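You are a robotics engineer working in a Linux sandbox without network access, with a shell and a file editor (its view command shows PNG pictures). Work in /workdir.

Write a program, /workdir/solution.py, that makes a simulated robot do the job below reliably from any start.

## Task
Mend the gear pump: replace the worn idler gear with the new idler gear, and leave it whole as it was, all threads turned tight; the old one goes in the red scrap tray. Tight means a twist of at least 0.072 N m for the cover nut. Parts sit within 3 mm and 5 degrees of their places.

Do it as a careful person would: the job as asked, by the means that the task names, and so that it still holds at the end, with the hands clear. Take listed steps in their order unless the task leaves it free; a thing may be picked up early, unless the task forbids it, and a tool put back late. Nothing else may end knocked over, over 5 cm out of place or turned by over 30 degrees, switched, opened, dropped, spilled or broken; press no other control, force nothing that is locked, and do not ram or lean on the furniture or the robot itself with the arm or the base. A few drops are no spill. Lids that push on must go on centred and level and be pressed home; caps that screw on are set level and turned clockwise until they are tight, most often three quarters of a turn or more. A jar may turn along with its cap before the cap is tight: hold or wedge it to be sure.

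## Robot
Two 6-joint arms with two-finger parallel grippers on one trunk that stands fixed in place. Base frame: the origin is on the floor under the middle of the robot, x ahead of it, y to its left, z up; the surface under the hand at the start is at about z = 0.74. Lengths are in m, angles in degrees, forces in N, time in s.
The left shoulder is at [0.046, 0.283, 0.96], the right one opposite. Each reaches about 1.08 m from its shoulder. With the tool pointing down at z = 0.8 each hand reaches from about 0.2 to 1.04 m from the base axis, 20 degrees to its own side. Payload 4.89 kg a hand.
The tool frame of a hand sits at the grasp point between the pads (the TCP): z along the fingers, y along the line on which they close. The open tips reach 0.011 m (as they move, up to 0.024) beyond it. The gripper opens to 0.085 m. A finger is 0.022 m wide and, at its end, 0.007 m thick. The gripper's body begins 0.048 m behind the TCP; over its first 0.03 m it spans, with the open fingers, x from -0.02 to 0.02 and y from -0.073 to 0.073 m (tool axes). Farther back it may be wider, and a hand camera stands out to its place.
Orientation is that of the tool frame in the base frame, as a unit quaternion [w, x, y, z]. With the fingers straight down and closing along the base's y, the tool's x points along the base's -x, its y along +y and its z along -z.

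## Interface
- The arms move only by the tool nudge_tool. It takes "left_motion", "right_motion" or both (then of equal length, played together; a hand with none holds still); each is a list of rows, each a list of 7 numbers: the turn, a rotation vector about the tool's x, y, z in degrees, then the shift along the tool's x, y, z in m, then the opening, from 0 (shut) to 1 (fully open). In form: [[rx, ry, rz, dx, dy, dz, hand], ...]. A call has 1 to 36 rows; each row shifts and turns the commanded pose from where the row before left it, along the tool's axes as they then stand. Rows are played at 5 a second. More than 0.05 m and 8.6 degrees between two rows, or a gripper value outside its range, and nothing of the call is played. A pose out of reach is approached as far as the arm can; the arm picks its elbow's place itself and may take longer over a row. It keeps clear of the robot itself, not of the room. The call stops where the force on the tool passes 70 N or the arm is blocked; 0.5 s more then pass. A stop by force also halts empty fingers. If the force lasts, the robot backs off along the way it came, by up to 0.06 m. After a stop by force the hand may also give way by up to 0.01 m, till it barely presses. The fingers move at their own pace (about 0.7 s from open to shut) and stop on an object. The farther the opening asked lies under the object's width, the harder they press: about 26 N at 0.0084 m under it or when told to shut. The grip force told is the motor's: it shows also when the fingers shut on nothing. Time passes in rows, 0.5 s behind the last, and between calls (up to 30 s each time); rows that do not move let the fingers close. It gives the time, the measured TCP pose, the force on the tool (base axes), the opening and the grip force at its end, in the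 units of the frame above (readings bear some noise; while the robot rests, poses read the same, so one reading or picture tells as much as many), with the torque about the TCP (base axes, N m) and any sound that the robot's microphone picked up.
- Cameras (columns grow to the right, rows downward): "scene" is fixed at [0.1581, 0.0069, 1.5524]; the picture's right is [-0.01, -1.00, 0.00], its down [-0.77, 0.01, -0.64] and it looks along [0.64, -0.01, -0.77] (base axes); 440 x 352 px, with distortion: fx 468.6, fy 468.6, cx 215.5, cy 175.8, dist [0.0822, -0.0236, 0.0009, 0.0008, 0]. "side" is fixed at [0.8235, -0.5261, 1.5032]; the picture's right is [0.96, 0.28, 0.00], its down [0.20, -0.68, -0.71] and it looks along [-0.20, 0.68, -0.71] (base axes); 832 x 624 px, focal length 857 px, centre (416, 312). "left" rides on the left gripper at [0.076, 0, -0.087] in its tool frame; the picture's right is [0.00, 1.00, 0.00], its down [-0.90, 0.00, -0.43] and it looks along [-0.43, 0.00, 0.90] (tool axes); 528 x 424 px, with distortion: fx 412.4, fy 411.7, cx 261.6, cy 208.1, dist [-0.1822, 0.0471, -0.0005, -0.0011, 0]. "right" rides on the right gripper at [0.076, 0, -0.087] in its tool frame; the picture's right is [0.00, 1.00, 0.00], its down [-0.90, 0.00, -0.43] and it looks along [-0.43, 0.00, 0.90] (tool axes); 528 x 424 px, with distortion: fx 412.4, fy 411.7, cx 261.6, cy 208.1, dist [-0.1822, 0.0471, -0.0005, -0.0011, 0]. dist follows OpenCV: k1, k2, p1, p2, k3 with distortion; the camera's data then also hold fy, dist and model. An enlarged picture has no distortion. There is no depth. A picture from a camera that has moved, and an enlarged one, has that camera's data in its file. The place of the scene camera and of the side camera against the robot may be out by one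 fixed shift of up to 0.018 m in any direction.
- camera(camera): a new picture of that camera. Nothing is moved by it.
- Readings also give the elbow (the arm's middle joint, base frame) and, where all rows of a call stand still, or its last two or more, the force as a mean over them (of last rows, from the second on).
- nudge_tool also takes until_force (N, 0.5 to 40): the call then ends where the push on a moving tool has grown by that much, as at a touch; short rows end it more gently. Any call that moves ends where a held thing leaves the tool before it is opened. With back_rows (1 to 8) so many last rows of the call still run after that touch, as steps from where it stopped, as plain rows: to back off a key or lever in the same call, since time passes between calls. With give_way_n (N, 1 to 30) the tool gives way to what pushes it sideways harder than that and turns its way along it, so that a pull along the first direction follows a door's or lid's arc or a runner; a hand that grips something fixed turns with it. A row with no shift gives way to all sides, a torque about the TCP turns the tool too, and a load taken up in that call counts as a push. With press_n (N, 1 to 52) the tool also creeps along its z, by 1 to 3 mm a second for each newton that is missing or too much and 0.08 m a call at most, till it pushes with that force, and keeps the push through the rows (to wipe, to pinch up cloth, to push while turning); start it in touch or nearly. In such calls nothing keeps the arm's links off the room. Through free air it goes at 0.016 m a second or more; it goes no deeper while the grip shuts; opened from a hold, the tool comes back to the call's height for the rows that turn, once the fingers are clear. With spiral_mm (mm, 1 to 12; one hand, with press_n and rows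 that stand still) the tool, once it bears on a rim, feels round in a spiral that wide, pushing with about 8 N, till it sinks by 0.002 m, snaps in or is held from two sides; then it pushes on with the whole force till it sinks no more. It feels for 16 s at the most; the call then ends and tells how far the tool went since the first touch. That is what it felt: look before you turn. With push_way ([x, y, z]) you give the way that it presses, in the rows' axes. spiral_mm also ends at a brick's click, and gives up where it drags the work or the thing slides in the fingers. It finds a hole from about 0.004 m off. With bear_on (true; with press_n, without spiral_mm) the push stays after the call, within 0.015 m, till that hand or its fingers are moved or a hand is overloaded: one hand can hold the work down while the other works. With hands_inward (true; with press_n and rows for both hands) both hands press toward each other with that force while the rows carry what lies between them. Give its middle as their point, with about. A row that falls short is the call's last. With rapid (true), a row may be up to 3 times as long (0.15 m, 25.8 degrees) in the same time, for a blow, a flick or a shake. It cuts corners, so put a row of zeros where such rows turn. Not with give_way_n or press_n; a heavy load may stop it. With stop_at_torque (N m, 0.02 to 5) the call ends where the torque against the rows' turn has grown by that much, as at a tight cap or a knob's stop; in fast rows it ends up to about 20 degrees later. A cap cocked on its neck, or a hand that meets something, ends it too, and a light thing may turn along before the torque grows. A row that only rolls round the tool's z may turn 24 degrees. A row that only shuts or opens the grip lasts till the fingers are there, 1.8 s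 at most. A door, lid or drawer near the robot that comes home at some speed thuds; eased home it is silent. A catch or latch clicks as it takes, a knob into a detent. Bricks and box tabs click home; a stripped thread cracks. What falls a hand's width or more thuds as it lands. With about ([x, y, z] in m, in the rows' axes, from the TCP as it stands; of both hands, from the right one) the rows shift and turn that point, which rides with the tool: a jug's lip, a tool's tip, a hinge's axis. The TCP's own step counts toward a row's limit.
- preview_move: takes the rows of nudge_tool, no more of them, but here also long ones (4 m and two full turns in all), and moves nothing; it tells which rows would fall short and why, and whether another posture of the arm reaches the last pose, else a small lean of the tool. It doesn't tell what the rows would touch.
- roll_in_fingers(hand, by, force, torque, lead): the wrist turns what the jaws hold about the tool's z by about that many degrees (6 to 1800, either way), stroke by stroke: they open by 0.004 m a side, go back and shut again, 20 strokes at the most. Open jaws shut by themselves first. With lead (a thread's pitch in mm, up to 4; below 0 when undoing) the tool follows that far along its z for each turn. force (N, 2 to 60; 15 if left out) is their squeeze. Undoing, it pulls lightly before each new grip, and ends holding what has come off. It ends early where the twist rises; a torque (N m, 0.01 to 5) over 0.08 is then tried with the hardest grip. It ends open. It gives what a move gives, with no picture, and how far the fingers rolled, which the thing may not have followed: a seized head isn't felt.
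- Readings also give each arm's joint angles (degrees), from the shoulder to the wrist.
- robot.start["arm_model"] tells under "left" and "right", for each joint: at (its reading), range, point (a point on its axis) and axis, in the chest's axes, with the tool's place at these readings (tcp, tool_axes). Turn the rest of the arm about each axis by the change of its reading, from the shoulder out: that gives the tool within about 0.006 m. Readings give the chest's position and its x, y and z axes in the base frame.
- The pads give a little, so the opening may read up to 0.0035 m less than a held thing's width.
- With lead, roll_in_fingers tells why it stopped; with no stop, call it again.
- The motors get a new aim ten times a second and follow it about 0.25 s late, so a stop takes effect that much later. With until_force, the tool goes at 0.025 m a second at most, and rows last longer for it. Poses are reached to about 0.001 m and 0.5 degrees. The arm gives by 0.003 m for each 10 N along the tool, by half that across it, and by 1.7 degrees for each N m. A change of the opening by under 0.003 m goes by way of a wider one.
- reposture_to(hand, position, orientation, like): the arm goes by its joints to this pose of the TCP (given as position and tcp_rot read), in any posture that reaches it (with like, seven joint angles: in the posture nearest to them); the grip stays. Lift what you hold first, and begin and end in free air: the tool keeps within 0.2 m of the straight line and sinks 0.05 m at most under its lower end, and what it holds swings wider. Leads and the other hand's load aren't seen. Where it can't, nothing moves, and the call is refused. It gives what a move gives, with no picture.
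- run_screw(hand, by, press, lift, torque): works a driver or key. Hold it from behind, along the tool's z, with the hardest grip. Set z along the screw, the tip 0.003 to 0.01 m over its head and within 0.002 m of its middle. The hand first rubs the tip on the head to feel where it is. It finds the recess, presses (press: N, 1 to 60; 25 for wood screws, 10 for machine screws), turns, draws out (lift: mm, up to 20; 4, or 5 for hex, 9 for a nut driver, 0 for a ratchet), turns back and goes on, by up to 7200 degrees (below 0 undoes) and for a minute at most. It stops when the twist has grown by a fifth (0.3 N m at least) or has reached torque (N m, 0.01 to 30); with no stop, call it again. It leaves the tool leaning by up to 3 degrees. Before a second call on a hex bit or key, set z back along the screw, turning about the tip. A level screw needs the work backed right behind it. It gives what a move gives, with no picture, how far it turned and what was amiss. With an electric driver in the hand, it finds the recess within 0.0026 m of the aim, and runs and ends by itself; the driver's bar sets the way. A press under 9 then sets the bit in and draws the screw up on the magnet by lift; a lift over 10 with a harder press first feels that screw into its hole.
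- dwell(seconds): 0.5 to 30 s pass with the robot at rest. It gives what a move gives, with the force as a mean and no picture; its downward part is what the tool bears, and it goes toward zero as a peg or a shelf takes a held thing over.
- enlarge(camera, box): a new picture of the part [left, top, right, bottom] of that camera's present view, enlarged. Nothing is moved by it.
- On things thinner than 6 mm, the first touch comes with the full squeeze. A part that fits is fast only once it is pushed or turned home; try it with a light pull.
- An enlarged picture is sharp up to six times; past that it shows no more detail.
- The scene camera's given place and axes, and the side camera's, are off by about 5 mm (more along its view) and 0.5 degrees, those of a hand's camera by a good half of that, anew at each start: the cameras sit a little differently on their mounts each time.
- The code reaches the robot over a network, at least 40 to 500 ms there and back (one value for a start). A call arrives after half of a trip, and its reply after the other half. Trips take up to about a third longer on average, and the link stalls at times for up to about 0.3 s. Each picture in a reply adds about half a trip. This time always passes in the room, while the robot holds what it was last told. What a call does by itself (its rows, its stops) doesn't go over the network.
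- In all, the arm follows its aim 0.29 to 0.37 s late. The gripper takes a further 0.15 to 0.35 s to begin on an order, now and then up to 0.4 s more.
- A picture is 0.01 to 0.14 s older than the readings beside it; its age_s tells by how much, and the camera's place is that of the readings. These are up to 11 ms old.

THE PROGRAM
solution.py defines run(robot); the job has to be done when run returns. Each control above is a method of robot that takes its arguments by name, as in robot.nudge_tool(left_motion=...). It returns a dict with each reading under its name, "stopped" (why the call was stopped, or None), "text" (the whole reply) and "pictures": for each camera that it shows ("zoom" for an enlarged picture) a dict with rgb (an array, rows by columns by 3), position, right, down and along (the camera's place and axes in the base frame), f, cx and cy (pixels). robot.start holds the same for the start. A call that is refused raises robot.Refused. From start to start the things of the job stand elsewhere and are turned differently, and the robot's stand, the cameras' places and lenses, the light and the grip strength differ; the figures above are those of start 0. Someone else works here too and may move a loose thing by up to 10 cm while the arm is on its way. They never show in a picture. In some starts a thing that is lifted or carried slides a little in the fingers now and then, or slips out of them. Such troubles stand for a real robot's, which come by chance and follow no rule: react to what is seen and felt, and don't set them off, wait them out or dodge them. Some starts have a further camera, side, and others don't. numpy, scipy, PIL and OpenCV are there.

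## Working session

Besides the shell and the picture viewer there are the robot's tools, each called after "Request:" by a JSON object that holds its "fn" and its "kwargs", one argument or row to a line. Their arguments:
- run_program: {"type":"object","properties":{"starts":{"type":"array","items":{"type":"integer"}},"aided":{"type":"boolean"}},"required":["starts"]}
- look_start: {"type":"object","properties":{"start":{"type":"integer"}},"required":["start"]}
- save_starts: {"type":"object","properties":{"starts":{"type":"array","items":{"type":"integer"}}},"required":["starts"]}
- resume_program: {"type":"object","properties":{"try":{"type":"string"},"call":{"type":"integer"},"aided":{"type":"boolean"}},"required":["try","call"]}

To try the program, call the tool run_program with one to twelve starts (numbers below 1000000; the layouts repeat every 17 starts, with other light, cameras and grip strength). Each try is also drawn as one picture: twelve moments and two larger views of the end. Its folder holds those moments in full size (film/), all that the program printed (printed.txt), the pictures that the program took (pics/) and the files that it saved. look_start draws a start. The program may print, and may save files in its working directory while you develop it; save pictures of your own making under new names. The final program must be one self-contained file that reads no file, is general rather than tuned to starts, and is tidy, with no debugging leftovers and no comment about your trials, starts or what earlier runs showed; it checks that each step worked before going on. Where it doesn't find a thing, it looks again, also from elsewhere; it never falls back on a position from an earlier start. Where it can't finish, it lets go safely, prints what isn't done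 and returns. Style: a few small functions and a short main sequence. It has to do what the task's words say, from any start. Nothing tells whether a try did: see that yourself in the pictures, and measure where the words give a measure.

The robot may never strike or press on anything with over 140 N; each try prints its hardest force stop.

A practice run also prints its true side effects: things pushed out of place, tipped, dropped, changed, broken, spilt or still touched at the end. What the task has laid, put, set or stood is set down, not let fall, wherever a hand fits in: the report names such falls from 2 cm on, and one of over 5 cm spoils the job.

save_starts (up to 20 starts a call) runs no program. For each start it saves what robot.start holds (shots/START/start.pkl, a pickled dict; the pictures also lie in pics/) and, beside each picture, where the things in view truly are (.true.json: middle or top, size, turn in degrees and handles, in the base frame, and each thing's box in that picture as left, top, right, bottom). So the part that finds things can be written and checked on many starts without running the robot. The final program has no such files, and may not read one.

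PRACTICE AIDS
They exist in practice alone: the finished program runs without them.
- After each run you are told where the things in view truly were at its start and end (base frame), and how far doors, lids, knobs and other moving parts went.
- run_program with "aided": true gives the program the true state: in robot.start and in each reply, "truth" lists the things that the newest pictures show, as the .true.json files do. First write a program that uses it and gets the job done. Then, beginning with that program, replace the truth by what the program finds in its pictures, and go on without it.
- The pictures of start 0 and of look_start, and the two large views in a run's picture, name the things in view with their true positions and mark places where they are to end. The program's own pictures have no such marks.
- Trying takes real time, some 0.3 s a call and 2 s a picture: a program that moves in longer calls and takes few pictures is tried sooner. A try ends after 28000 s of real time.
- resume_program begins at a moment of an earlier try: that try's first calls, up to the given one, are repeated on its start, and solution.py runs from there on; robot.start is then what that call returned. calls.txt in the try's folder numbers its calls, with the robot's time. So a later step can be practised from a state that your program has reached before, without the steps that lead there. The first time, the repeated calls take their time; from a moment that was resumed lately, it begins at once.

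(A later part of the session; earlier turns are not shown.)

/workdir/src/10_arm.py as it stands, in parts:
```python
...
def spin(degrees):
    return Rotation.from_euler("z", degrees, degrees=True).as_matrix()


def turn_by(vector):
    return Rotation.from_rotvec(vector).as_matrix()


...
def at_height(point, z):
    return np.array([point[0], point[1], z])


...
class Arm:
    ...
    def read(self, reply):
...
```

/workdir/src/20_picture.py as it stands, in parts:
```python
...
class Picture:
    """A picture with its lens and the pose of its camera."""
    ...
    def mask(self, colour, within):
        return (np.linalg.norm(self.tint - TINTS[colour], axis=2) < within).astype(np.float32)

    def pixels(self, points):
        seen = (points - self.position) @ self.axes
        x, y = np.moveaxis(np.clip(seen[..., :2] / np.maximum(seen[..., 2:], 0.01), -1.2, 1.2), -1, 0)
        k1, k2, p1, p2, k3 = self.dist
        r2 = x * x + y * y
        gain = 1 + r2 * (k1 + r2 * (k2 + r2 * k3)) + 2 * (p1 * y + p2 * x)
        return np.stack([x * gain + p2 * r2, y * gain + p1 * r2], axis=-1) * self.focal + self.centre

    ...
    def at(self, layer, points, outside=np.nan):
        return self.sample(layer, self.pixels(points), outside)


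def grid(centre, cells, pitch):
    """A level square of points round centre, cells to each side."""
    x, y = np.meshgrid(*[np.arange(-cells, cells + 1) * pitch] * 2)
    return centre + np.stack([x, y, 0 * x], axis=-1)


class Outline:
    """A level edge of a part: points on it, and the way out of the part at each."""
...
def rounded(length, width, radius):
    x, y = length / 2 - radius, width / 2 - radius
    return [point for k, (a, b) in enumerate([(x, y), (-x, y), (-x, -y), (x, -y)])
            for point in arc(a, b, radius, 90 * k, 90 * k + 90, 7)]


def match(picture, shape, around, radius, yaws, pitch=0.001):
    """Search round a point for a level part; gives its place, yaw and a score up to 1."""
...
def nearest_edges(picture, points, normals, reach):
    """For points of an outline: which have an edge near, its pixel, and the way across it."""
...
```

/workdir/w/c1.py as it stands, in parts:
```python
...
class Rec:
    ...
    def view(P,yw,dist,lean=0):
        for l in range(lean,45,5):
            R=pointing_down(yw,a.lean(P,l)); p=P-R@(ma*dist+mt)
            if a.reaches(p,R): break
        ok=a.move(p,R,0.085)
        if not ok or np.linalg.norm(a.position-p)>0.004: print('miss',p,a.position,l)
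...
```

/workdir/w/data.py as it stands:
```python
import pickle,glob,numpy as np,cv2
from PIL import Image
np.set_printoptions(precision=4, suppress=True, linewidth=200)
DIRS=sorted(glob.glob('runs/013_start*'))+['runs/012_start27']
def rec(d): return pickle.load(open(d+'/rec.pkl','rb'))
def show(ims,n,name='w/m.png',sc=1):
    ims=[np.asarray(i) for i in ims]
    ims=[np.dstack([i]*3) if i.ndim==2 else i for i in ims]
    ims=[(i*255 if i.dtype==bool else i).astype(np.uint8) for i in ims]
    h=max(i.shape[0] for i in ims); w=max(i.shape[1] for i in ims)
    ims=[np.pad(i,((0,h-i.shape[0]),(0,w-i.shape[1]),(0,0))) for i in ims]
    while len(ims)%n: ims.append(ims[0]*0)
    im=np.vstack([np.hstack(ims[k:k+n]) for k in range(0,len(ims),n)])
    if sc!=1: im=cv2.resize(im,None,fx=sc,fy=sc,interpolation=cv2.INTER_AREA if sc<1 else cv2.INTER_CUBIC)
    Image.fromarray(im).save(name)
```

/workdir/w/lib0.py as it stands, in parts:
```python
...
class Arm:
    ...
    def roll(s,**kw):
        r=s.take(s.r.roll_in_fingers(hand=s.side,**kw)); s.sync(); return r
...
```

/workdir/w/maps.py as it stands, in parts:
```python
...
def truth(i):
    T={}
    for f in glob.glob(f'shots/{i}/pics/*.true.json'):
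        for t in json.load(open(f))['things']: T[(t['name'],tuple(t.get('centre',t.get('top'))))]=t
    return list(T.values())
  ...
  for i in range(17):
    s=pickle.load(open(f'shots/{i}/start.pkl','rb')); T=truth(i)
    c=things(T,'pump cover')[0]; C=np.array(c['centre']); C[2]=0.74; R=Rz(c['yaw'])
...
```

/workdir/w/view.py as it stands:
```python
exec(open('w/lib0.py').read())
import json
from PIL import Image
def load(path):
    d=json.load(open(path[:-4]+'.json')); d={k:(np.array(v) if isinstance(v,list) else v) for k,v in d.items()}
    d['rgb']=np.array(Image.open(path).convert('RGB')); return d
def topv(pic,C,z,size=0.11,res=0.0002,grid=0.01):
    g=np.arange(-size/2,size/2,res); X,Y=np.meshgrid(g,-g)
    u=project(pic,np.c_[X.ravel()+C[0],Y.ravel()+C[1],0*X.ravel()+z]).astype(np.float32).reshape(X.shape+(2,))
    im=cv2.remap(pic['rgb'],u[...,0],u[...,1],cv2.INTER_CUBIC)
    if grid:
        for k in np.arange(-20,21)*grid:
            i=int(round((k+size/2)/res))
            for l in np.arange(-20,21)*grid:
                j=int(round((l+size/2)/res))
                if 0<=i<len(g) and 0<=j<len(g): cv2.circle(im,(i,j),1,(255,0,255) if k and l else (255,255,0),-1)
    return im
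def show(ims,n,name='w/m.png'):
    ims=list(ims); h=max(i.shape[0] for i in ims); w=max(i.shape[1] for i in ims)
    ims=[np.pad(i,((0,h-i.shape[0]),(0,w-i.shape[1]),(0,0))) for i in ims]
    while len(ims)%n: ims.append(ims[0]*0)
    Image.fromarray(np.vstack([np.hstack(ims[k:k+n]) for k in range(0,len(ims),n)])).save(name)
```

```bash
cd /workdir && cat > w/t_cal2.py <<'EOF'
exec(open('src/10_arm.py').read()); exec(open('src/20_picture.py').read()); exec(open('w/data.py').read())
import time,sys
def things(T,name): return [t for t in T if t['name']==name]
def shape_of(q):
    return [Outline(rounded(q[0],q[1],0.01),0.0),Outline(rounded(q[2],q[3],0.009),q[4]),Outline([(q[5]/2,-q[6]/2),(q[5]/2,q[6]/2),(-q[5]/2,q[6]/2),(-q[5]/2,-q[6]/2)],q[7])]
Q=np.array([0.098,0.078,0.054,0.023,0.011,0.148,0.110,-0.078])
shape=shape_of(Q)
pts=np.vstack([o.points for o in shape]); nrm=np.vstack([o.normals for o in shape]); part=np.concatenate([[k]*len(o.points) for k,o in enumerate(shape)])
def scaled(dq):
    p=pts.copy()
    for k,(i,j,z) in enumerate([(0,1,None),(2,3,4),(5,6,7)]):
        m=part==k; p[m,0]+=np.sign(p[m,0])*dq[i]/2; p[m,1]+=np.sign(p[m,1])*dq[j]/2
        if z: p[m,2]+=dq[z]
    return p
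ims=[]
for d in DIRS:
    r=rec(d); x=r['rec'][0]; c=things(x['truth'],'pump cover')[0]; side=r['side']
    nuts={tuple(t['centre']) for y in r['rec'][:6] for t in things(y['truth'],'cover nut')}
    C=at_height(np.mean(list(nuts),0),0.826)
    s=r['start']; R0=Rotation.from_quat(np.roll(s[side+'_tcp_rot'],-1)).as_matrix(); p0=Picture(s['pictures'][side])
    mt=R0.T@(p0.position-s[side+'_position']); mR=R0.T@p0.axes
    V=r['rec'][1:6]; pics=[Picture(y['pic']) for y in V]
    def mount(m):
        for p,y in zip(pics,V): p.position=y['p']+y['R']@(mt+m[:3]); p.axes=y['R']@turn_by(m[3:])@mR
    mount(np.zeros(6))
    poses=[match(p,shape,C,0.012,c['yaw']+np.arange(-3,3.1,1))[:2] for p in pics]
    v=np.r_[C,np.radians(c['yaw']),np.zeros(6),np.zeros(8)]
    for reach in (3,2,2):
        E=[nearest_edges(p,P+scaled(v[10:])@spin(y).T,nrm@spin(y).T,reach) for p,(P,y) in zip(pics,poses)]
        def res(v):
            mount(v[4:10]); W=v[:3]+scaled(v[10:])@spin(np.degrees(v[3])).T
            return np.concatenate([((p.pixels(W[f])-u)*a).sum(1) for p,(f,u,a) in zip(pics,E)]+[v[4:7]/0.003*0.3,v[7:10]/0.005*0.3,v[10:]/(0.002 if len(sys.argv)>1 else 1e-7)*0.3])
        sol=least_squares(res,v,loss='cauchy',f_scale=0.4,x_scale=1e-3); v=sol.x; e=res(v); poses=[(v[:3],np.degrees(v[3]))]*5
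    print(d[-2:],side[0],'pos',((v[:3]-C)*1000).round(2),'yaw',round(np.degrees(v[3])-c['yaw'],2),'mt',(v[4:7]*1000).round(1),np.degrees(v[7:10]).round(2),'dq',(v[10:]*1000).round(1),'n',len(e),'med',np.median(np.abs(e)).round(2),(np.abs(e)<0.7).mean().round(2))
    if d[-2:] in ('18','29'):
      for p,(f,u,a) in list(zip(pics,E))[:3]:
        im=cv2.resize(p.rgb,None,fx=2,fy=2,interpolation=cv2.INTER_CUBIC).clip(0,255).astype(np.uint8); W=v[:3]+scaled(v[10:])@spin(np.degrees(v[3])).T
        for q,w,aa in zip(u,p.pixels(W[f]),a): cv2.circle(im,tuple((q*2+0.5).round().astype(int)),1,(0,255,0) if abs((q-w)@aa)<0.7 else (255,0,0),-1)
        ims.append(im[0:700,200:900])
show(ims,3)
EOF
python3 w/t_cal2.py free
```

```text
17 r pos [ 0.29 -0.04 -1.13] yaw -0.08 mt [ 1.2  1.2 -2.6] [ 0.16 -0.04  0.34] dq [ 5.6  4.8  2.1  1.   0.3  6.7  3.4 -4.3] n 3744 med 0.25 0.82
18 r pos [-0.02  0.14  0.53] yaw 0.7 mt [ 2.7  1.1 -0.7] [-0.04  0.08 -0.35] dq [ 3.8  3.4  1.2  0.5  0.   3.5  1.  -2.6] n 3772 med 0.22 0.85
19 l pos [-0.02 -0.07 -0.06] yaw -0.81 mt [-3.5  1.9  5.1] [ 0.13 -0.    0.91] dq [ 1.2  1.5 -0.2 -0.3 -0.1 -0.5 -2.1 -0.1] n 3815 med 0.27 0.85
20 l pos [-0.05 -0.03 -0.09] yaw 0.02 mt [-2.6  1.9  8.9] [ 0.2  -0.02  0.47] dq [ 0.2  0.6 -0.6 -0.4 -0.1 -1.7 -2.7 -0.6] n 3233 med 0.28 0.79
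21 r pos [ 0.19  0.33 -0.77] yaw -1.71 mt [-0.6  2.  -9.3] [0.17 0.4  1.58] dq [ 3.9  3.6  1.3  0.6  0.2  5.8  4.6 -4.5] n 3478 med 0.33 0.8
22 l pos [-0.11 -0.07 -0.29] yaw 0.03 mt [3.1 0.4 0.5] [ 0.04 -0.07 -0.05] dq [ 2.   2.   0.3  0.2 -0.1  1.1 -0.5 -0.6] n 3761 med 0.23 0.84
23 r pos [ 0.05  0.06 -0.12] yaw -0.32 mt [-0.   4.5 -4.8] [0.3  0.46 0.3 ] dq [ 1.5  1.6  0.  -0.1 -0.3  2.9 -0.  -4.1] n 3532 med 0.28 0.82
24 r pos [-0.15 -0.12  0.13] yaw -0.0 mt [ 1.8 -2.7 -4.1] [-0.08  0.09  0.32] dq [ 4.3  3.8  1.4  0.7  0.2  4.5  1.6 -2.8] n 3756 med 0.23 0.84
25 r pos [-0.11 -0.07  0.17] yaw 0.16 mt [-0.1  4.  -0.5] [0.1  0.09 0.12] dq [ 2.3  2.2  0.4  0.1 -0.1  1.3 -0.7 -1.2] n 3857 med 0.29 0.83
26 l pos [ 0.4  -0.29 -2.35] yaw 1.69 mt [-1.9 -2.7  2.1] [ 0.09 -0.25 -1.45] dq [3.1 3.4 1.4 0.7 2.5 3.8 1.  0.6] n 3176 med 0.33 0.8
28 l pos [ 0.07 -0.24 -0.29] yaw 0.58 mt [ 1.6  3.2 -9.7] [ 0.35  0.23 -0.23] dq [ 4.8  4.4  1.7  0.7  0.4  5.6  2.7 -3.4] n 3784 med 0.24 0.85
29 l pos [-0.07  0.03  0.55] yaw 0.73 mt [-1.2 -3.7  5.8] [-0.06  0.07 -0.48] dq [ 0.2  0.5 -0.6 -0.3 -0.3 -2.1 -2.4  1. ] n 3500 med 0.26 0.85
27 r pos [ 0.19 -0.13  0.16] yaw -0.2 mt [-0.6  1.9 -0.4] [-0.1   0.05  0.09] dq [ 2.5  2.4  0.6  0.3 -0.2  1.7 -0.3 -0.8] n 3801 med 0.25 0.82<string>:92: RuntimeWarning: invalid value encountered in divide
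```

View /workdir/w/m.png

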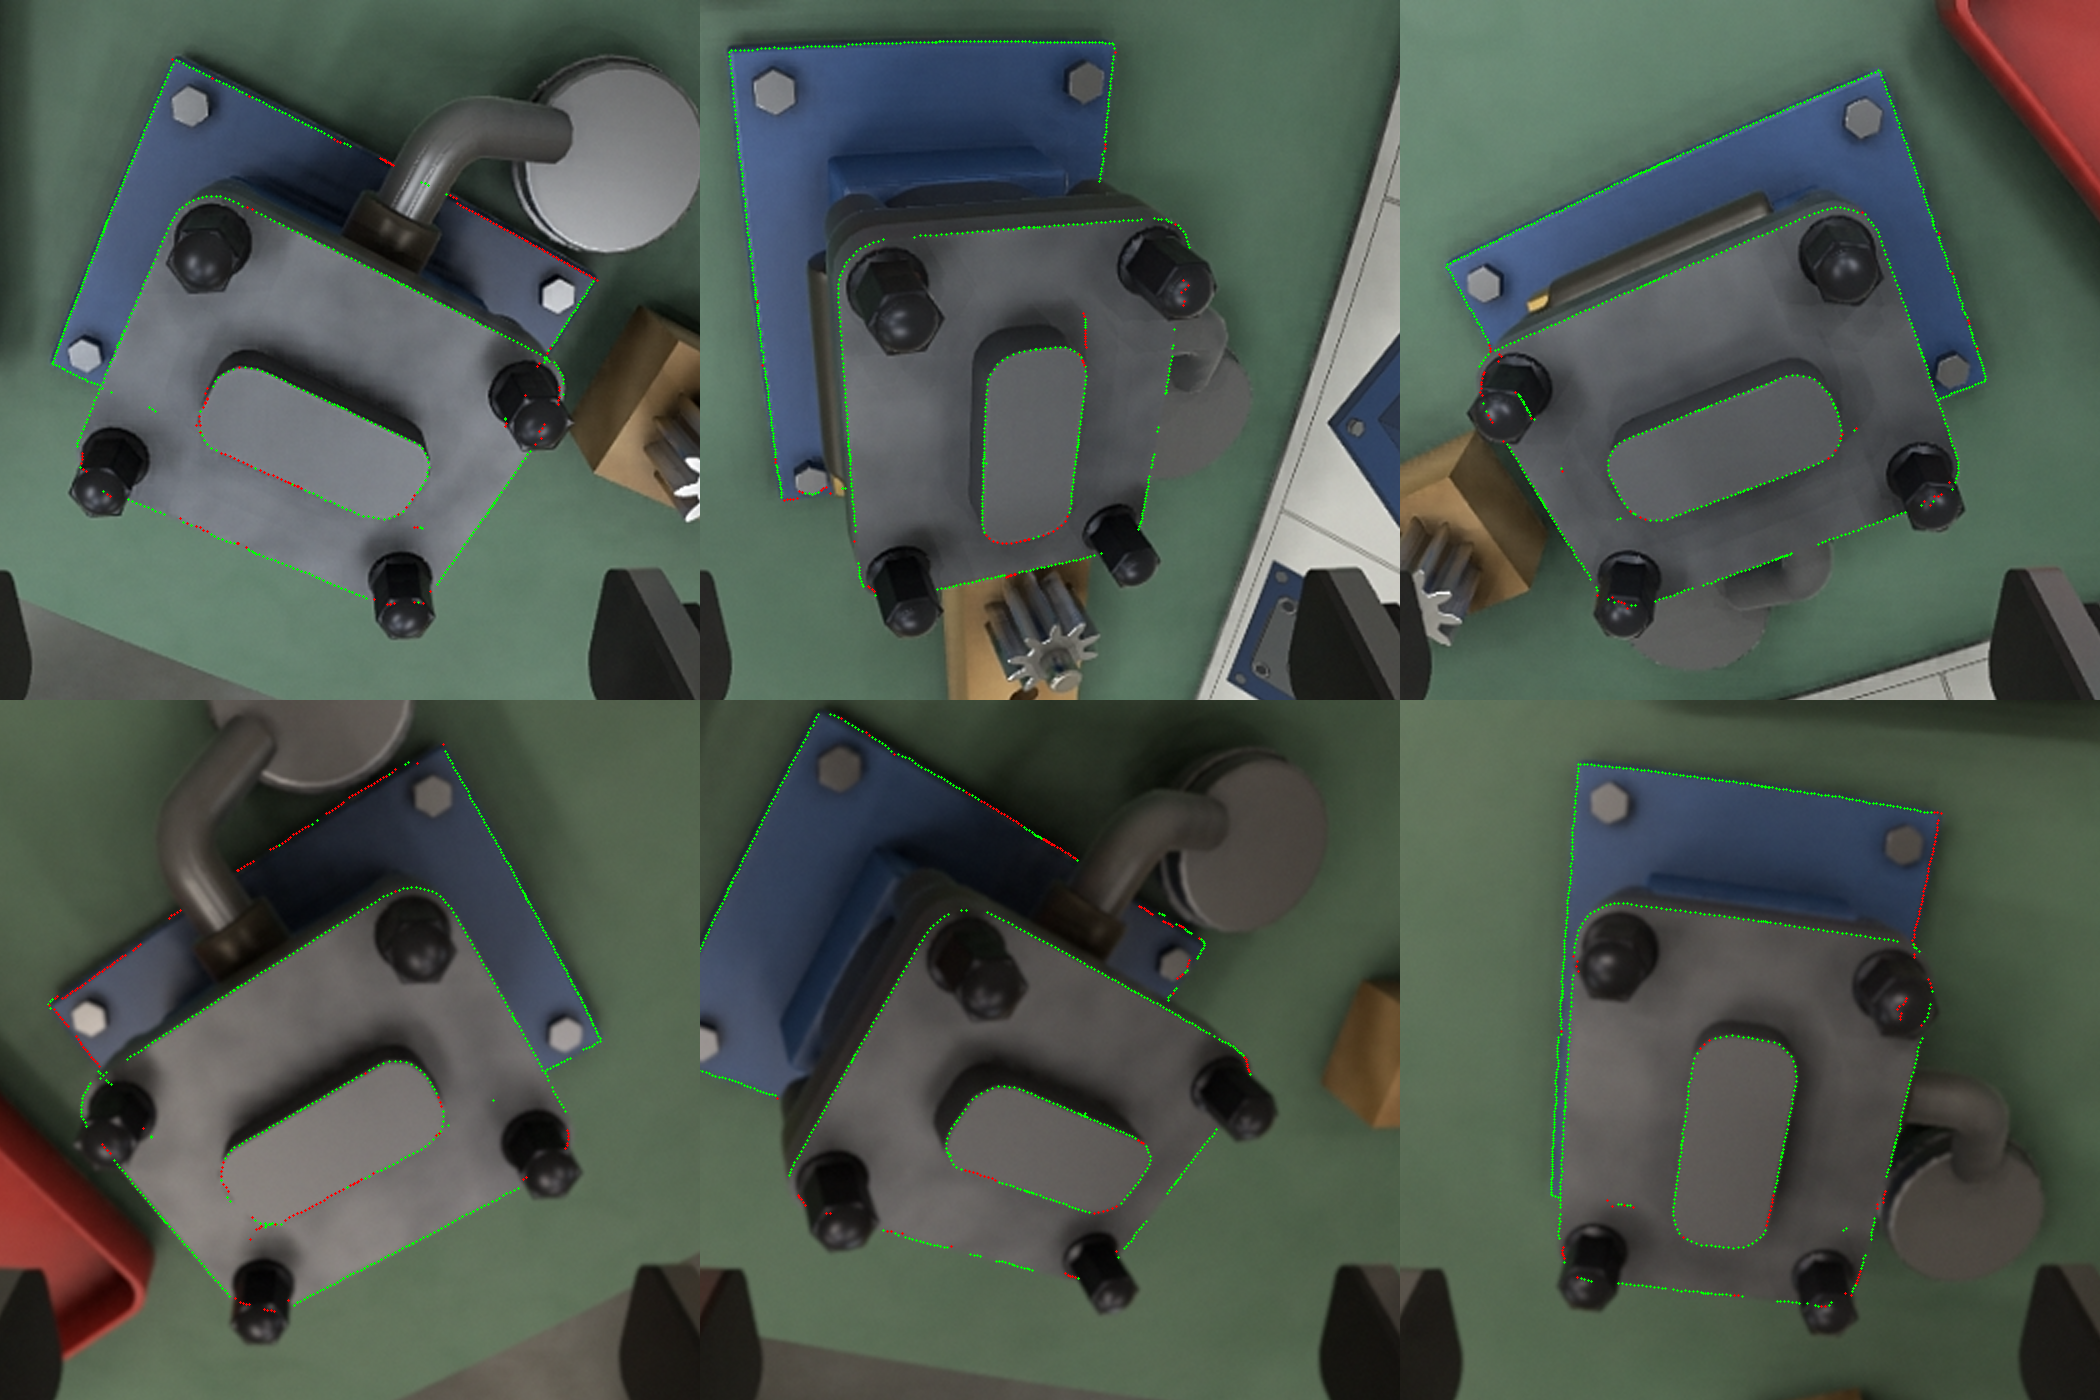

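```bash
cd /workdir && sed -i "s/V=r\['rec'\]\[1:6\]/V=r['rec'][0:8]/; s/\]\*5$/]*len(V)/" w/t_cal2.py && python3 w/t_cal2.py free 2>/dev/null
```

```text
17 r pos [ 0.32 -0.04 -1.16] yaw 0.05 mt [-0.6  0.6  4.2] [ 0.04 -0.39  0.22] dq [ 2.2  2.2  0.4  0.4 -0.3  0.9 -0.3 -0.6] n 6173 med 0.28 0.81
18 r pos [-0.03  0.15  0.63] yaw 0.09 mt [1.5 1.9 2.3] [-0.06  0.    0.25] dq [ 2.2  2.2  0.4  0.2 -0.2  1.  -0.8 -1.2] n 6161 med 0.22 0.85
19 l pos [-0.   -0.06  0.04] yaw 0.09 mt [-2.8  0.4  3.6] [ 0.08 -0.02 -0.01] dq [ 2.1  2.   0.3 -0.  -0.   0.8 -1.1 -1.3] n 6166 med 0.28 0.83
20 l pos [-0.15 -0.04  0.41] yaw 0.01 mt [-0.3  1.7  5.4] [ 0.1  -0.22  0.48] dq [ 2.3  2.3  0.4  0.2 -0.1  1.1 -0.7 -1.6] n 6066 med 0.27 0.84
21 r pos [ 0.09  0.17 -0.05] yaw 0.03 mt [ 0.  -1.7 -5.1] [-0.2  -0.32 -0.1 ] dq [ 2.1  2.1  0.3  0.4 -0.3  1.2 -0.1 -1. ] n 6038 med 0.25 0.82
22 l pos [-0.08 -0.05 -0.41] yaw 0.12 mt [3.4 0.1 0.1] [ 0.01 -0.08 -0.13] dq [ 2.3  2.2  0.5  0.3 -0.1  1.4 -0.1 -0.9] n 5973 med 0.24 0.85
23 r pos [-0.11  0.06  0.16] yaw 0.06 mt [ 1.4  2.8 -6.1] [-0.08  0.22 -0.04] dq [ 2.2  2.1  0.5  0.2 -0.2  1.4 -0.6 -1.1] n 6091 med 0.27 0.8
24 r pos [-0.14 -0.08  0.14] yaw -0.07 mt [ 0.  -2.3  0.6] [-0.02 -0.03  0.41] dq [ 1.9  1.9  0.2  0.2 -0.2  0.7 -1.  -0.6] n 6092 med 0.25 0.8
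25 r pos [-0.04 -0.05 -0.02] yaw -0.11 mt [ 0.1  3.9 -0.3] [-0.05  0.03  0.37] dq [ 2.3  2.3  0.4  0.3 -0.2  1.2 -0.5 -1.2] n 6292 med 0.26 0.8
26 l pos [ 0.09 -0.13 -0.1 ] yaw -0.03 mt [-2.4 -0.2  4.9] [ 0.02 -0.43  0.31] dq [ 2.5  2.4  0.6  0.4 -0.2  1.5 -1.8  1.2] n 5847 med 0.33 0.75
28 l pos [ 0.02 -0.24 -0.17] yaw -0.04 mt [ 0.3  4.  -4.3] [ 0.34 -0.07  0.36] dq [ 2.3  2.2  0.5  0.2 -0.1  1.1 -0.5 -0.7] n 6095 med 0.3 0.82
29 l pos [-0.13  0.01  0.73] yaw 0.02 mt [ 0.9 -2.4  1.7] [0.02 0.04 0.24] dq [ 2.5  2.3  0.6  0.2 -0.1  1.2 -0.3 -0.6] n 5688 med 0.28 0.86
27 r pos [ 0.22 -0.14  0.16] yaw 0.14 mt [-1.   1.5 -0.6] [-0.09  0.18 -0.22] dq [ 2.4  2.3  0.6  0.3 -0.2  1.7 -0.2 -1.2] n 6068 med 0.27 0.82
```

```bash
cd /workdir && python3 - <<'EOF'
exec(open('w/view.py').read()); exec(open('w/data.py').read())
r=rec('runs/013_start29')
ims=[x['pic']['rgb'] for x in r['rec'][13:16]]
ims+=[r['rec'][11]['zoom']['rgb'], rec('runs/013_start18')['rec'][11]['zoom']['rgb'], rec('runs/013_start25')['rec'][15]['pic']['rgb']]
ims+=[load(f'runs/008_start2/pics/{n}.png')['rgb'] for n in ('189_left','194_left','199_left','201_left','204_left','211_left')]
show(ims,3)
for d in DIRS: 
    r=rec(d); print(d[-2:],r['truth']['pump cover']['foot_top_z'],r['truth']['gear block']['foot_top_z'],end='; ')
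EOF
```

```text
17 [0.818, 0.837] [0.74, 0.776]; 18 [0.818, 0.837] [0.74, 0.776]; 19 [0.818, 0.837] [0.74, 0.776]; 20 [0.818, 0.837] [0.74, 0.776]; 21 [0.818, 0.837] [0.74, 0.776]; 22 [0.818, 0.837] [0.74, 0.776]; 23 [0.818, 0.837] [0.74, 0.776]; 24 [0.818, 0.837] [0.74, 0.776]; 25 [0.818, 0.837] [0.74, 0.776]; 26 [0.818, 0.837] [0.74, 0.776]; 28 [0.818, 0.837] [0.74, 0.776]; 29 [0.818, 0.837] [0.74, 0.776]; 27 [0.818, 0.837] [0.74, 0.776]; 
```

View /workdir/w/m.png

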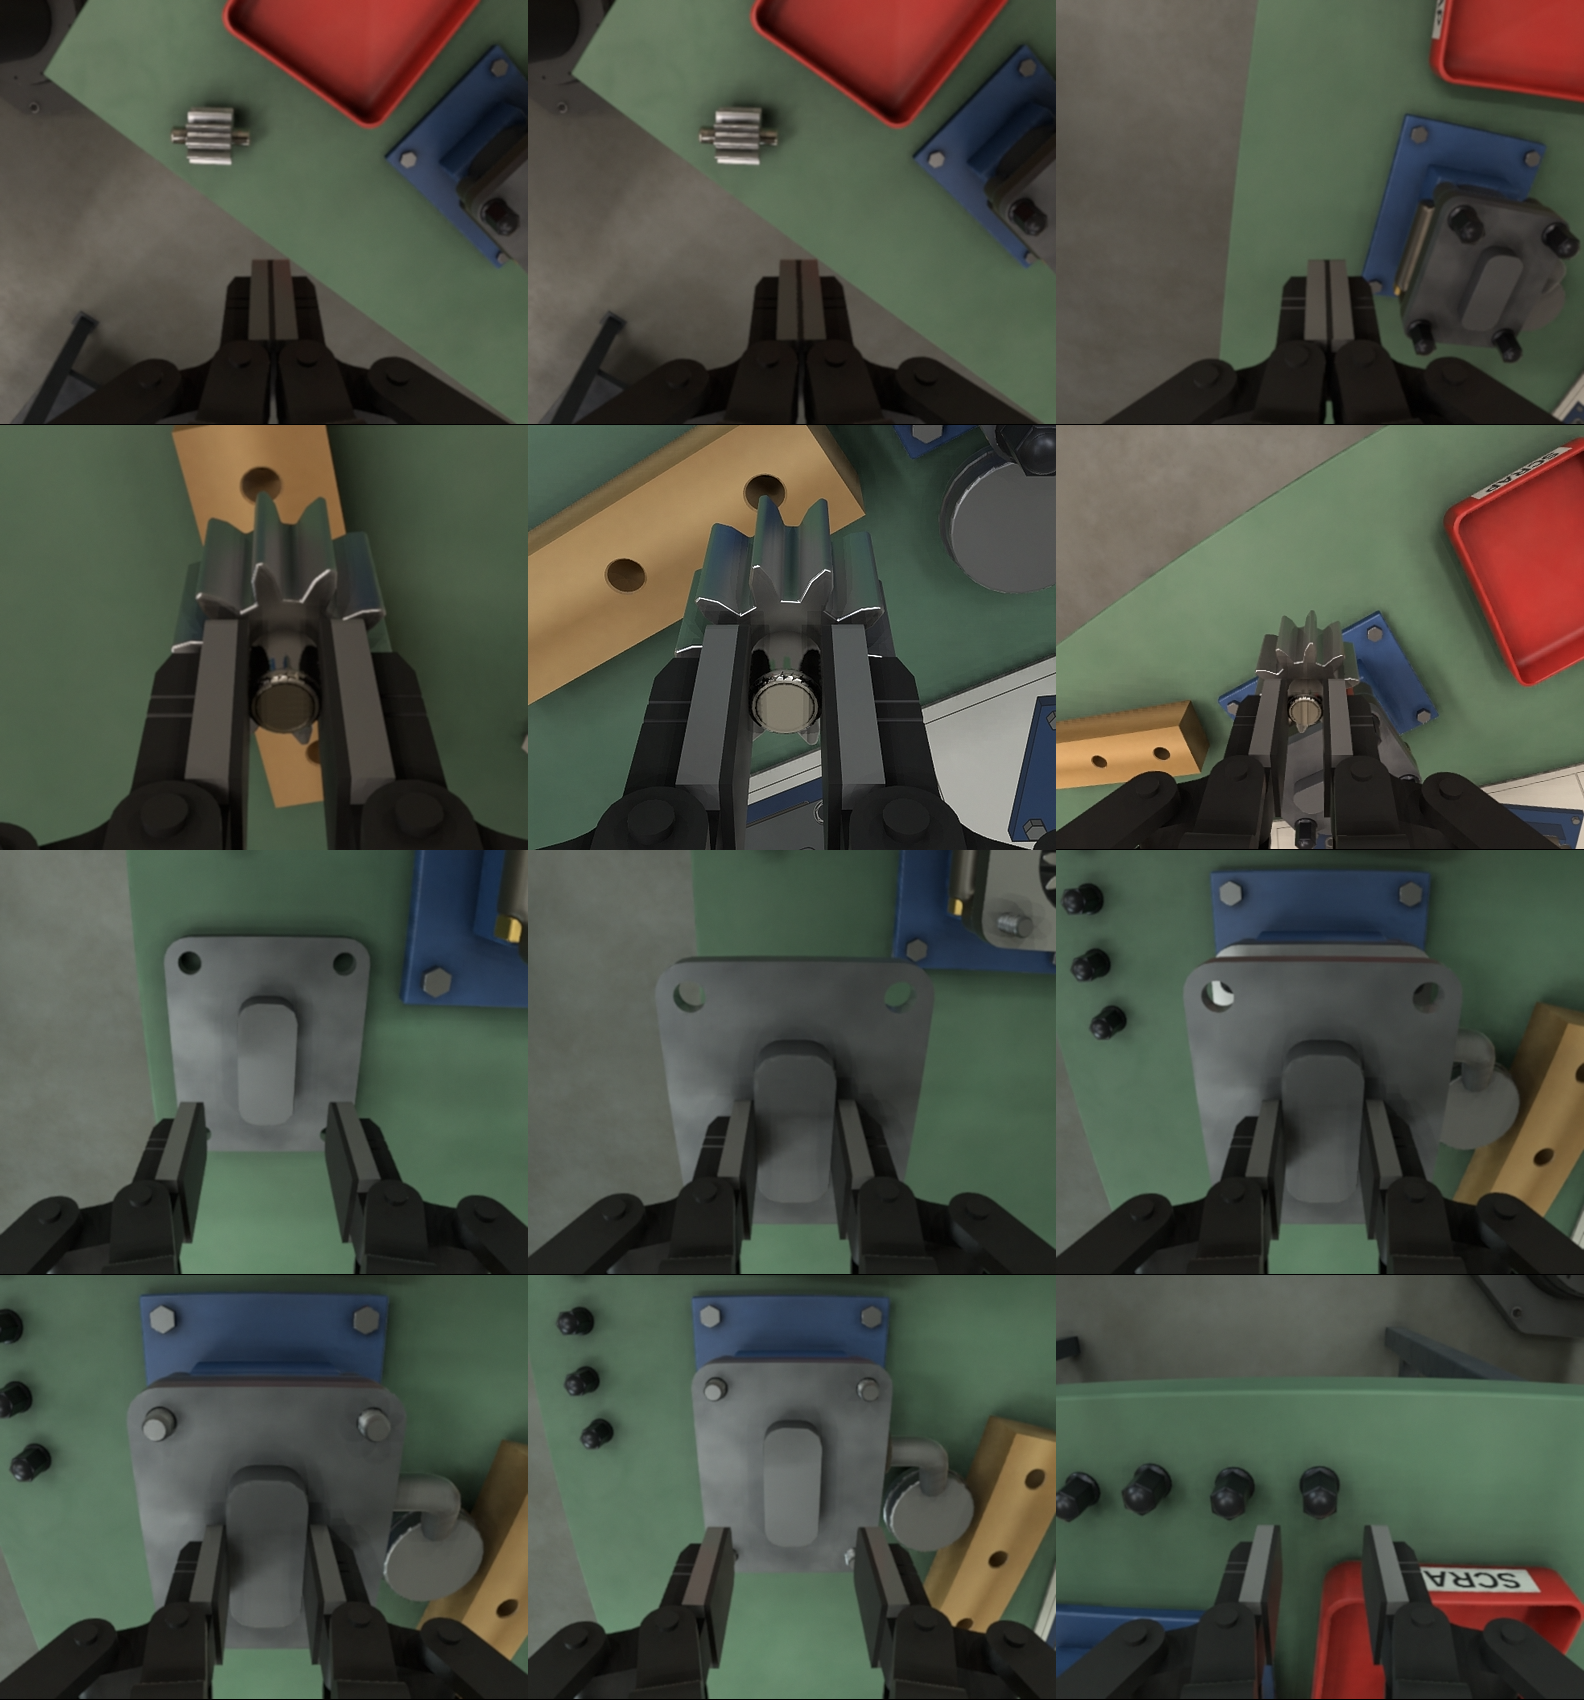

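```bash
cd /workdir && cat > w/t_rough.py <<'EOF'
exec(open('src/10_arm.py').read()); exec(open('src/20_picture.py').read()); exec(open('w/data.py').read())
import json
def things(T,name): return [t for t in T if t['name']==name]
def truth(i):
    T={}
    for f in glob.glob(f'shots/{i}/pics/*.true.json'):
        for t in json.load(open(f))['things']: T[t['name']]=t
    return T
BENCH_HEIGHT=0.74
def largest(mask):
    labels, count = ndimage.label(mask)
    return labels == 1 + np.bincount(labels.ravel(), minlength=2)[1:].argmax()

def filled(mask):
    hull = np.zeros(mask.shape, np.uint8)
    if mask.any():
        cv2.fillConvexPoly(hull, cv2.convexHull(cv2.findNonZero(mask.astype(np.uint8))), 1)
    return hull > 0

def patches(pictures, colour):
    """Rough places of things of a colour that stand amid the green bench, likeliest first."""
    points, votes = grid(np.array([0.7, 0, BENCH_HEIGHT + 0.01]), 170, 0.005), 0
    for picture in pictures:
        green = ndimage.binary_opening(picture.at(picture.mask("bench", 0.1), points, 0) > 0.5, iterations=2)
        inside = ndimage.binary_erosion(filled(largest(ndimage.binary_dilation(green, iterations=4))), iterations=9)
        near = ndimage.binary_dilation(green, iterations=5)
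        votes = votes + picture.at(picture.mask(colour, 0.16) * (picture.light < 1.5), points, 0) * inside * near
    votes = ndimage.gaussian_filter(votes * 1.0, 9)
    peaks = (votes == ndimage.maximum_filter(votes, 30)) & (votes > 0.01)
    return points[peaks][np.argsort(-votes[peaks])], np.sort(votes[peaks])[::-1]
S=[(str(i),pickle.load(open(f'shots/{i}/start.pkl','rb')),truth(i)) for i in range(17)]+[(d[-2:],rec(d)['start'],{t['name']:t for t in rec(d)['start']['truth']}) for d in DIRS]
for n,s,T in S:
    out=n
    for cams in (['scene'],list(s['pictures'])):
        pics=[Picture(s['pictures'][k]) for k in cams]
        for col,name in (('blue','pump cover'),('wood','gear block')):
            P,v=patches(pics,col)
            out+=f" | {col} "+(f"{np.linalg.norm((P[0]-T[name]['centre'])[:2])*1000:3.0f} {v[:2].round(2)}" if len(P) and name in T else 'none').ljust(18)
    print(out)
EOF
python3 w/t_rough.py
```

```text
0 | blue  44 [0.13]         | wood  29 [0.21]         | blue  46 [0.41]         | wood  21 [0.51]        
1 | blue  74 [0.13]         | wood none               | blue  45 [0.42]         | wood none              
2 | blue  37 [0.19]         | wood  43 [0.17]         | blue  44 [0.34 0.03]    | wood  33 [0.28]        
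3 | blue  69 [0.2]          | wood none               | blue  49 [0.36]         | wood none              
4 | blue  44 [0.14]         | wood none               | blue  41 [0.44]         | wood none              
5 | blue  44 [0.21]         | wood none               | blue  41 [0.46]         | wood none              
6 | blue  38 [0.14]         | wood  30 [0.19]         | blue  43 [0.25]         | wood  37 [0.47]        
7 | blue  44 [0.12]         | wood  50 [0.17]         | blue  37 [0.39]         | wood  53 [0.5]         
8 | blue  74 [0.06]         | wood none               | blue  63 [0.35]         | wood  25 [0.37]        
9 | blue  44 [0.19]         | wood none               | blue  38 [0.54 0.03]    | wood none              
10 | blue  54 [0.14]         | wood none               | blue  54 [0.44]         | wood none              
11 | blue  48 [0.1]          | wood none               | blue  55 [0.41 0.01]    | wood none              
12 | blue  37 [0.19]         | wood none               | blue  27 [0.37]         | wood none              
13 | blue  38 [0.18]         | wood none               | blue  53 [0.46]         | wood none              
14 | blue  34 [0.17]         | wood none               | blue  23 [0.4]          | wood none              
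15 | blue  42 [0.19]         | wood none               | blue  47 [0.41]         | wood none              
16 | blue  64 [0.13]         | wood none               | blue  55 [0.39]         | wood none              
17 | blue  69 [0.13]         | wood none               | blue  42 [0.41]         | wood none              
18 | blue  41 [0.1]          | wood  47 [0.13]         | blue  45 [0.1]          | wood  20 [0.34]        
19 | blue  58 [0.13]         | wood  36 [0.19]         | blue  42 [0.51 0.03]    | wood  24 [0.51]        
20 | blue  42 [0.15]         | wood none               | blue  49 [0.36]         | wood none              
21 | blue  49 [0.12]         | wood none               | blue  44 [0.42]         | wood none              
22 | blue  52 [0.16]         | wood none               | blue  30 [0.43]         | wood none              
23 | blue  52 [0.11]         | wood  38 [0.15]         | blue  50 [0.46]         | wood  34 [0.55]        
24 | blue  46 [0.09]         | wood  49 [0.17]         | blue  49 [0.34]         | wood  49 [0.49]        
25 | blue  42 [0.12]         | wood  63 [0.15]         | blue  41 [0.36]         | wood  27 [0.39]        
26 | blue  58 [0.2]          | wood  85 [0.04]         | blue  47 [0.6]          | wood  42 [0.42]        
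28 | blue  27 [0.19]         | wood none               | blue  33 [0.37]         | wood none              
29 | blue  56 [0.15]         | wood none               | blue  43 [0.53 0.02]    | wood none              
27 | blue  49 [0.14]         | wood none               | blue  50 [0.36]         | wood none              
```

```bash
cd /workdir && cat > w/t_x.py <<'EOF'
src=open('w/t_rough.py').read().split('for n,s,T in S:')[0]; exec(src)
for n,s,T in S[:30:2]:
    out=n
    for k in ('scene','side'):
        if k not in s['pictures']: continue
        p=Picture(s['pictures'][k]); b=T['gear block']; P=np.array(b['centre'])+spin(b['yaw'])@[0.03,0,0.018]; c=T['pump cover']; t=T['red scrap tray']
        out+=f" {k} wood {p.at(p.tint,P[None])[0].round(2)} {p.at(p.light,P[None])[0]:.2f} red {p.at(p.tint,np.array([t['centre']]))[0].round(2)} cover {p.at(p.tint,np.array([c['centre']]))[0].round(2)}"
    print(out)
EOF
python3 w/t_x.py
```

```text
0 scene wood [-0.27  0.46] 1.22 red [-1.21  0.07] cover [ 0.01 -0.02] side wood [-0.26  0.42] 1.33 red [-1.09  0.08] cover [ 0.   -0.03]
2 scene wood [-0.22  0.4 ] 1.60 red [-1.21  0.1 ] cover [ 0.03 -0.04] side wood [-0.26  0.42] 1.45 red [-1.29  0.11] cover [ 0.04 -0.07]Traceback (most recent call last):
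  File "/workdir/w/t_x.py", line 6, in <module>
    p=Picture(s['pictures'][k]); b=T['gear block']; P=np.array(b['centre'])+spin(b['yaw'])@[0.03,0,0.018]; c=T['pump cover']; t=T['red scrap tray']
                                   ~^^^^^^^^^^^^^^
KeyError: 'gear block'
```

```bash
cd /workdir && sed -i "s/('wood','gear block')/('wood','new idler gear')/; s/ \* (picture.light < 1.5)//" w/t_rough.py && python3 w/t_rough.py | cut -c1-130
```

```text
0 | blue  44 [0.13]         | wood 111 [0.24]         | blue  46 [0.41]         | wood  44 [0.51]        
1 | blue  74 [0.13]         | wood  97 [0.2]          | blue  45 [0.42]         | wood 111 [0.62]        
2 | blue  37 [0.19]         | wood 103 [0.19]         | blue  44 [0.34 0.03]    | wood 113 [0.44]        
3 | blue  69 [0.2]          | wood  35 [0.02]         | blue  49 [0.36]         | wood 109 [0.51]        
4 | blue  44 [0.14]         | wood 134 [0.2]          | blue  41 [0.44]         | wood  24 [0.51]        
5 | blue  44 [0.21]         | wood 103 [0.24]         | blue  41 [0.46]         | wood  63 [0.66]        
6 | blue  38 [0.14]         | wood 145 [0.21]         | blue  43 [0.25]         | wood  37 [0.51]        
7 | blue  44 [0.12]         | wood 108 [0.21]         | blue  37 [0.39]         | wood  27 [0.57]        
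8 | blue  74 [0.06]         | wood none               | blue  63 [0.35]         | wood  74 [0.51]        
9 | blue  44 [0.19]         | wood 115 [0.19]         | blue  38 [0.54 0.03]    | wood  16 [0.57]        
10 | blue  54 [0.14]         | wood  39 [0.04]         | blue  54 [0.44]         | wood  27 [0.46]        
11 | blue  48 [0.1]          | wood  64 [0.27]         | blue  55 [0.41 0.01]    | wood  69 [0.46]        
12 | blue  37 [0.19]         | wood  76 [0.26]         | blue  27 [0.37]         | wood  22 [0.63]        
13 | blue  38 [0.18]         | wood  65 [0.28]         | blue  53 [0.46]         | wood  25 [0.63]        
14 | blue  34 [0.17]         | wood 102 [0.24]         | blue  23 [0.4]          | wood  17 [0.45]        
15 | blue  42 [0.19]         | wood  14 [0.26]         | blue  47 [0.41]         | wood  21 [0.5]         
16 | blue  64 [0.13]         | wood  50 [0.28]         | blue  55 [0.39]         | wood  79 [0.74]        
17 | blue  69 [0.13]         | wood none               | blue  42 [0.41]         | wood  96 [0.68]        
18 | blue  41 [0.1]          | wood 132 [0.16]         | blue  45 [0.1]          | wood  93 [0.48]        
19 | blue  58 [0.13]         | wood 105 [0.23]         | blue  42 [0.51 0.03]    | wood 104 [0.76]        
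20 | blue  42 [0.15]         | wood 109 [0.22]         | blue  49 [0.36]         | wood  31 [0.57]        
21 | blue  49 [0.12]         | wood 120 [0.2]          | blue  44 [0.42]         | wood  49 [0.57]        
22 | blue  52 [0.16]         | wood  79 [0.28]         | blue  30 [0.43]         | wood  68 [0.76]        
23 | blue  52 [0.11]         | wood  42 [0.21]         | blue  50 [0.46]         | wood  55 [0.69]        
24 | blue  46 [0.09]         | wood 110 [0.19]         | blue  49 [0.34]         | wood  18 [0.52]        
25 | blue  42 [0.12]         | wood 154 [0.19]         | blue  41 [0.36]         | wood 118 [0.43]        
26 | blue  58 [0.2]          | wood  36 [0.04]         | blue  47 [0.6]          | wood 108 [0.52]        
28 | blue  27 [0.19]         | wood 110 [0.27]         | blue  33 [0.37]         | wood  96 [0.83]        
29 | blue  56 [0.15]         | wood  89 [0.26]         | blue  43 [0.53 0.02]    | wood  89 [0.81]        
27 | blue  49 [0.14]         | wood  38 [0.04]         | blue  50 [0.36]         | wood 117 [0.46]        
```

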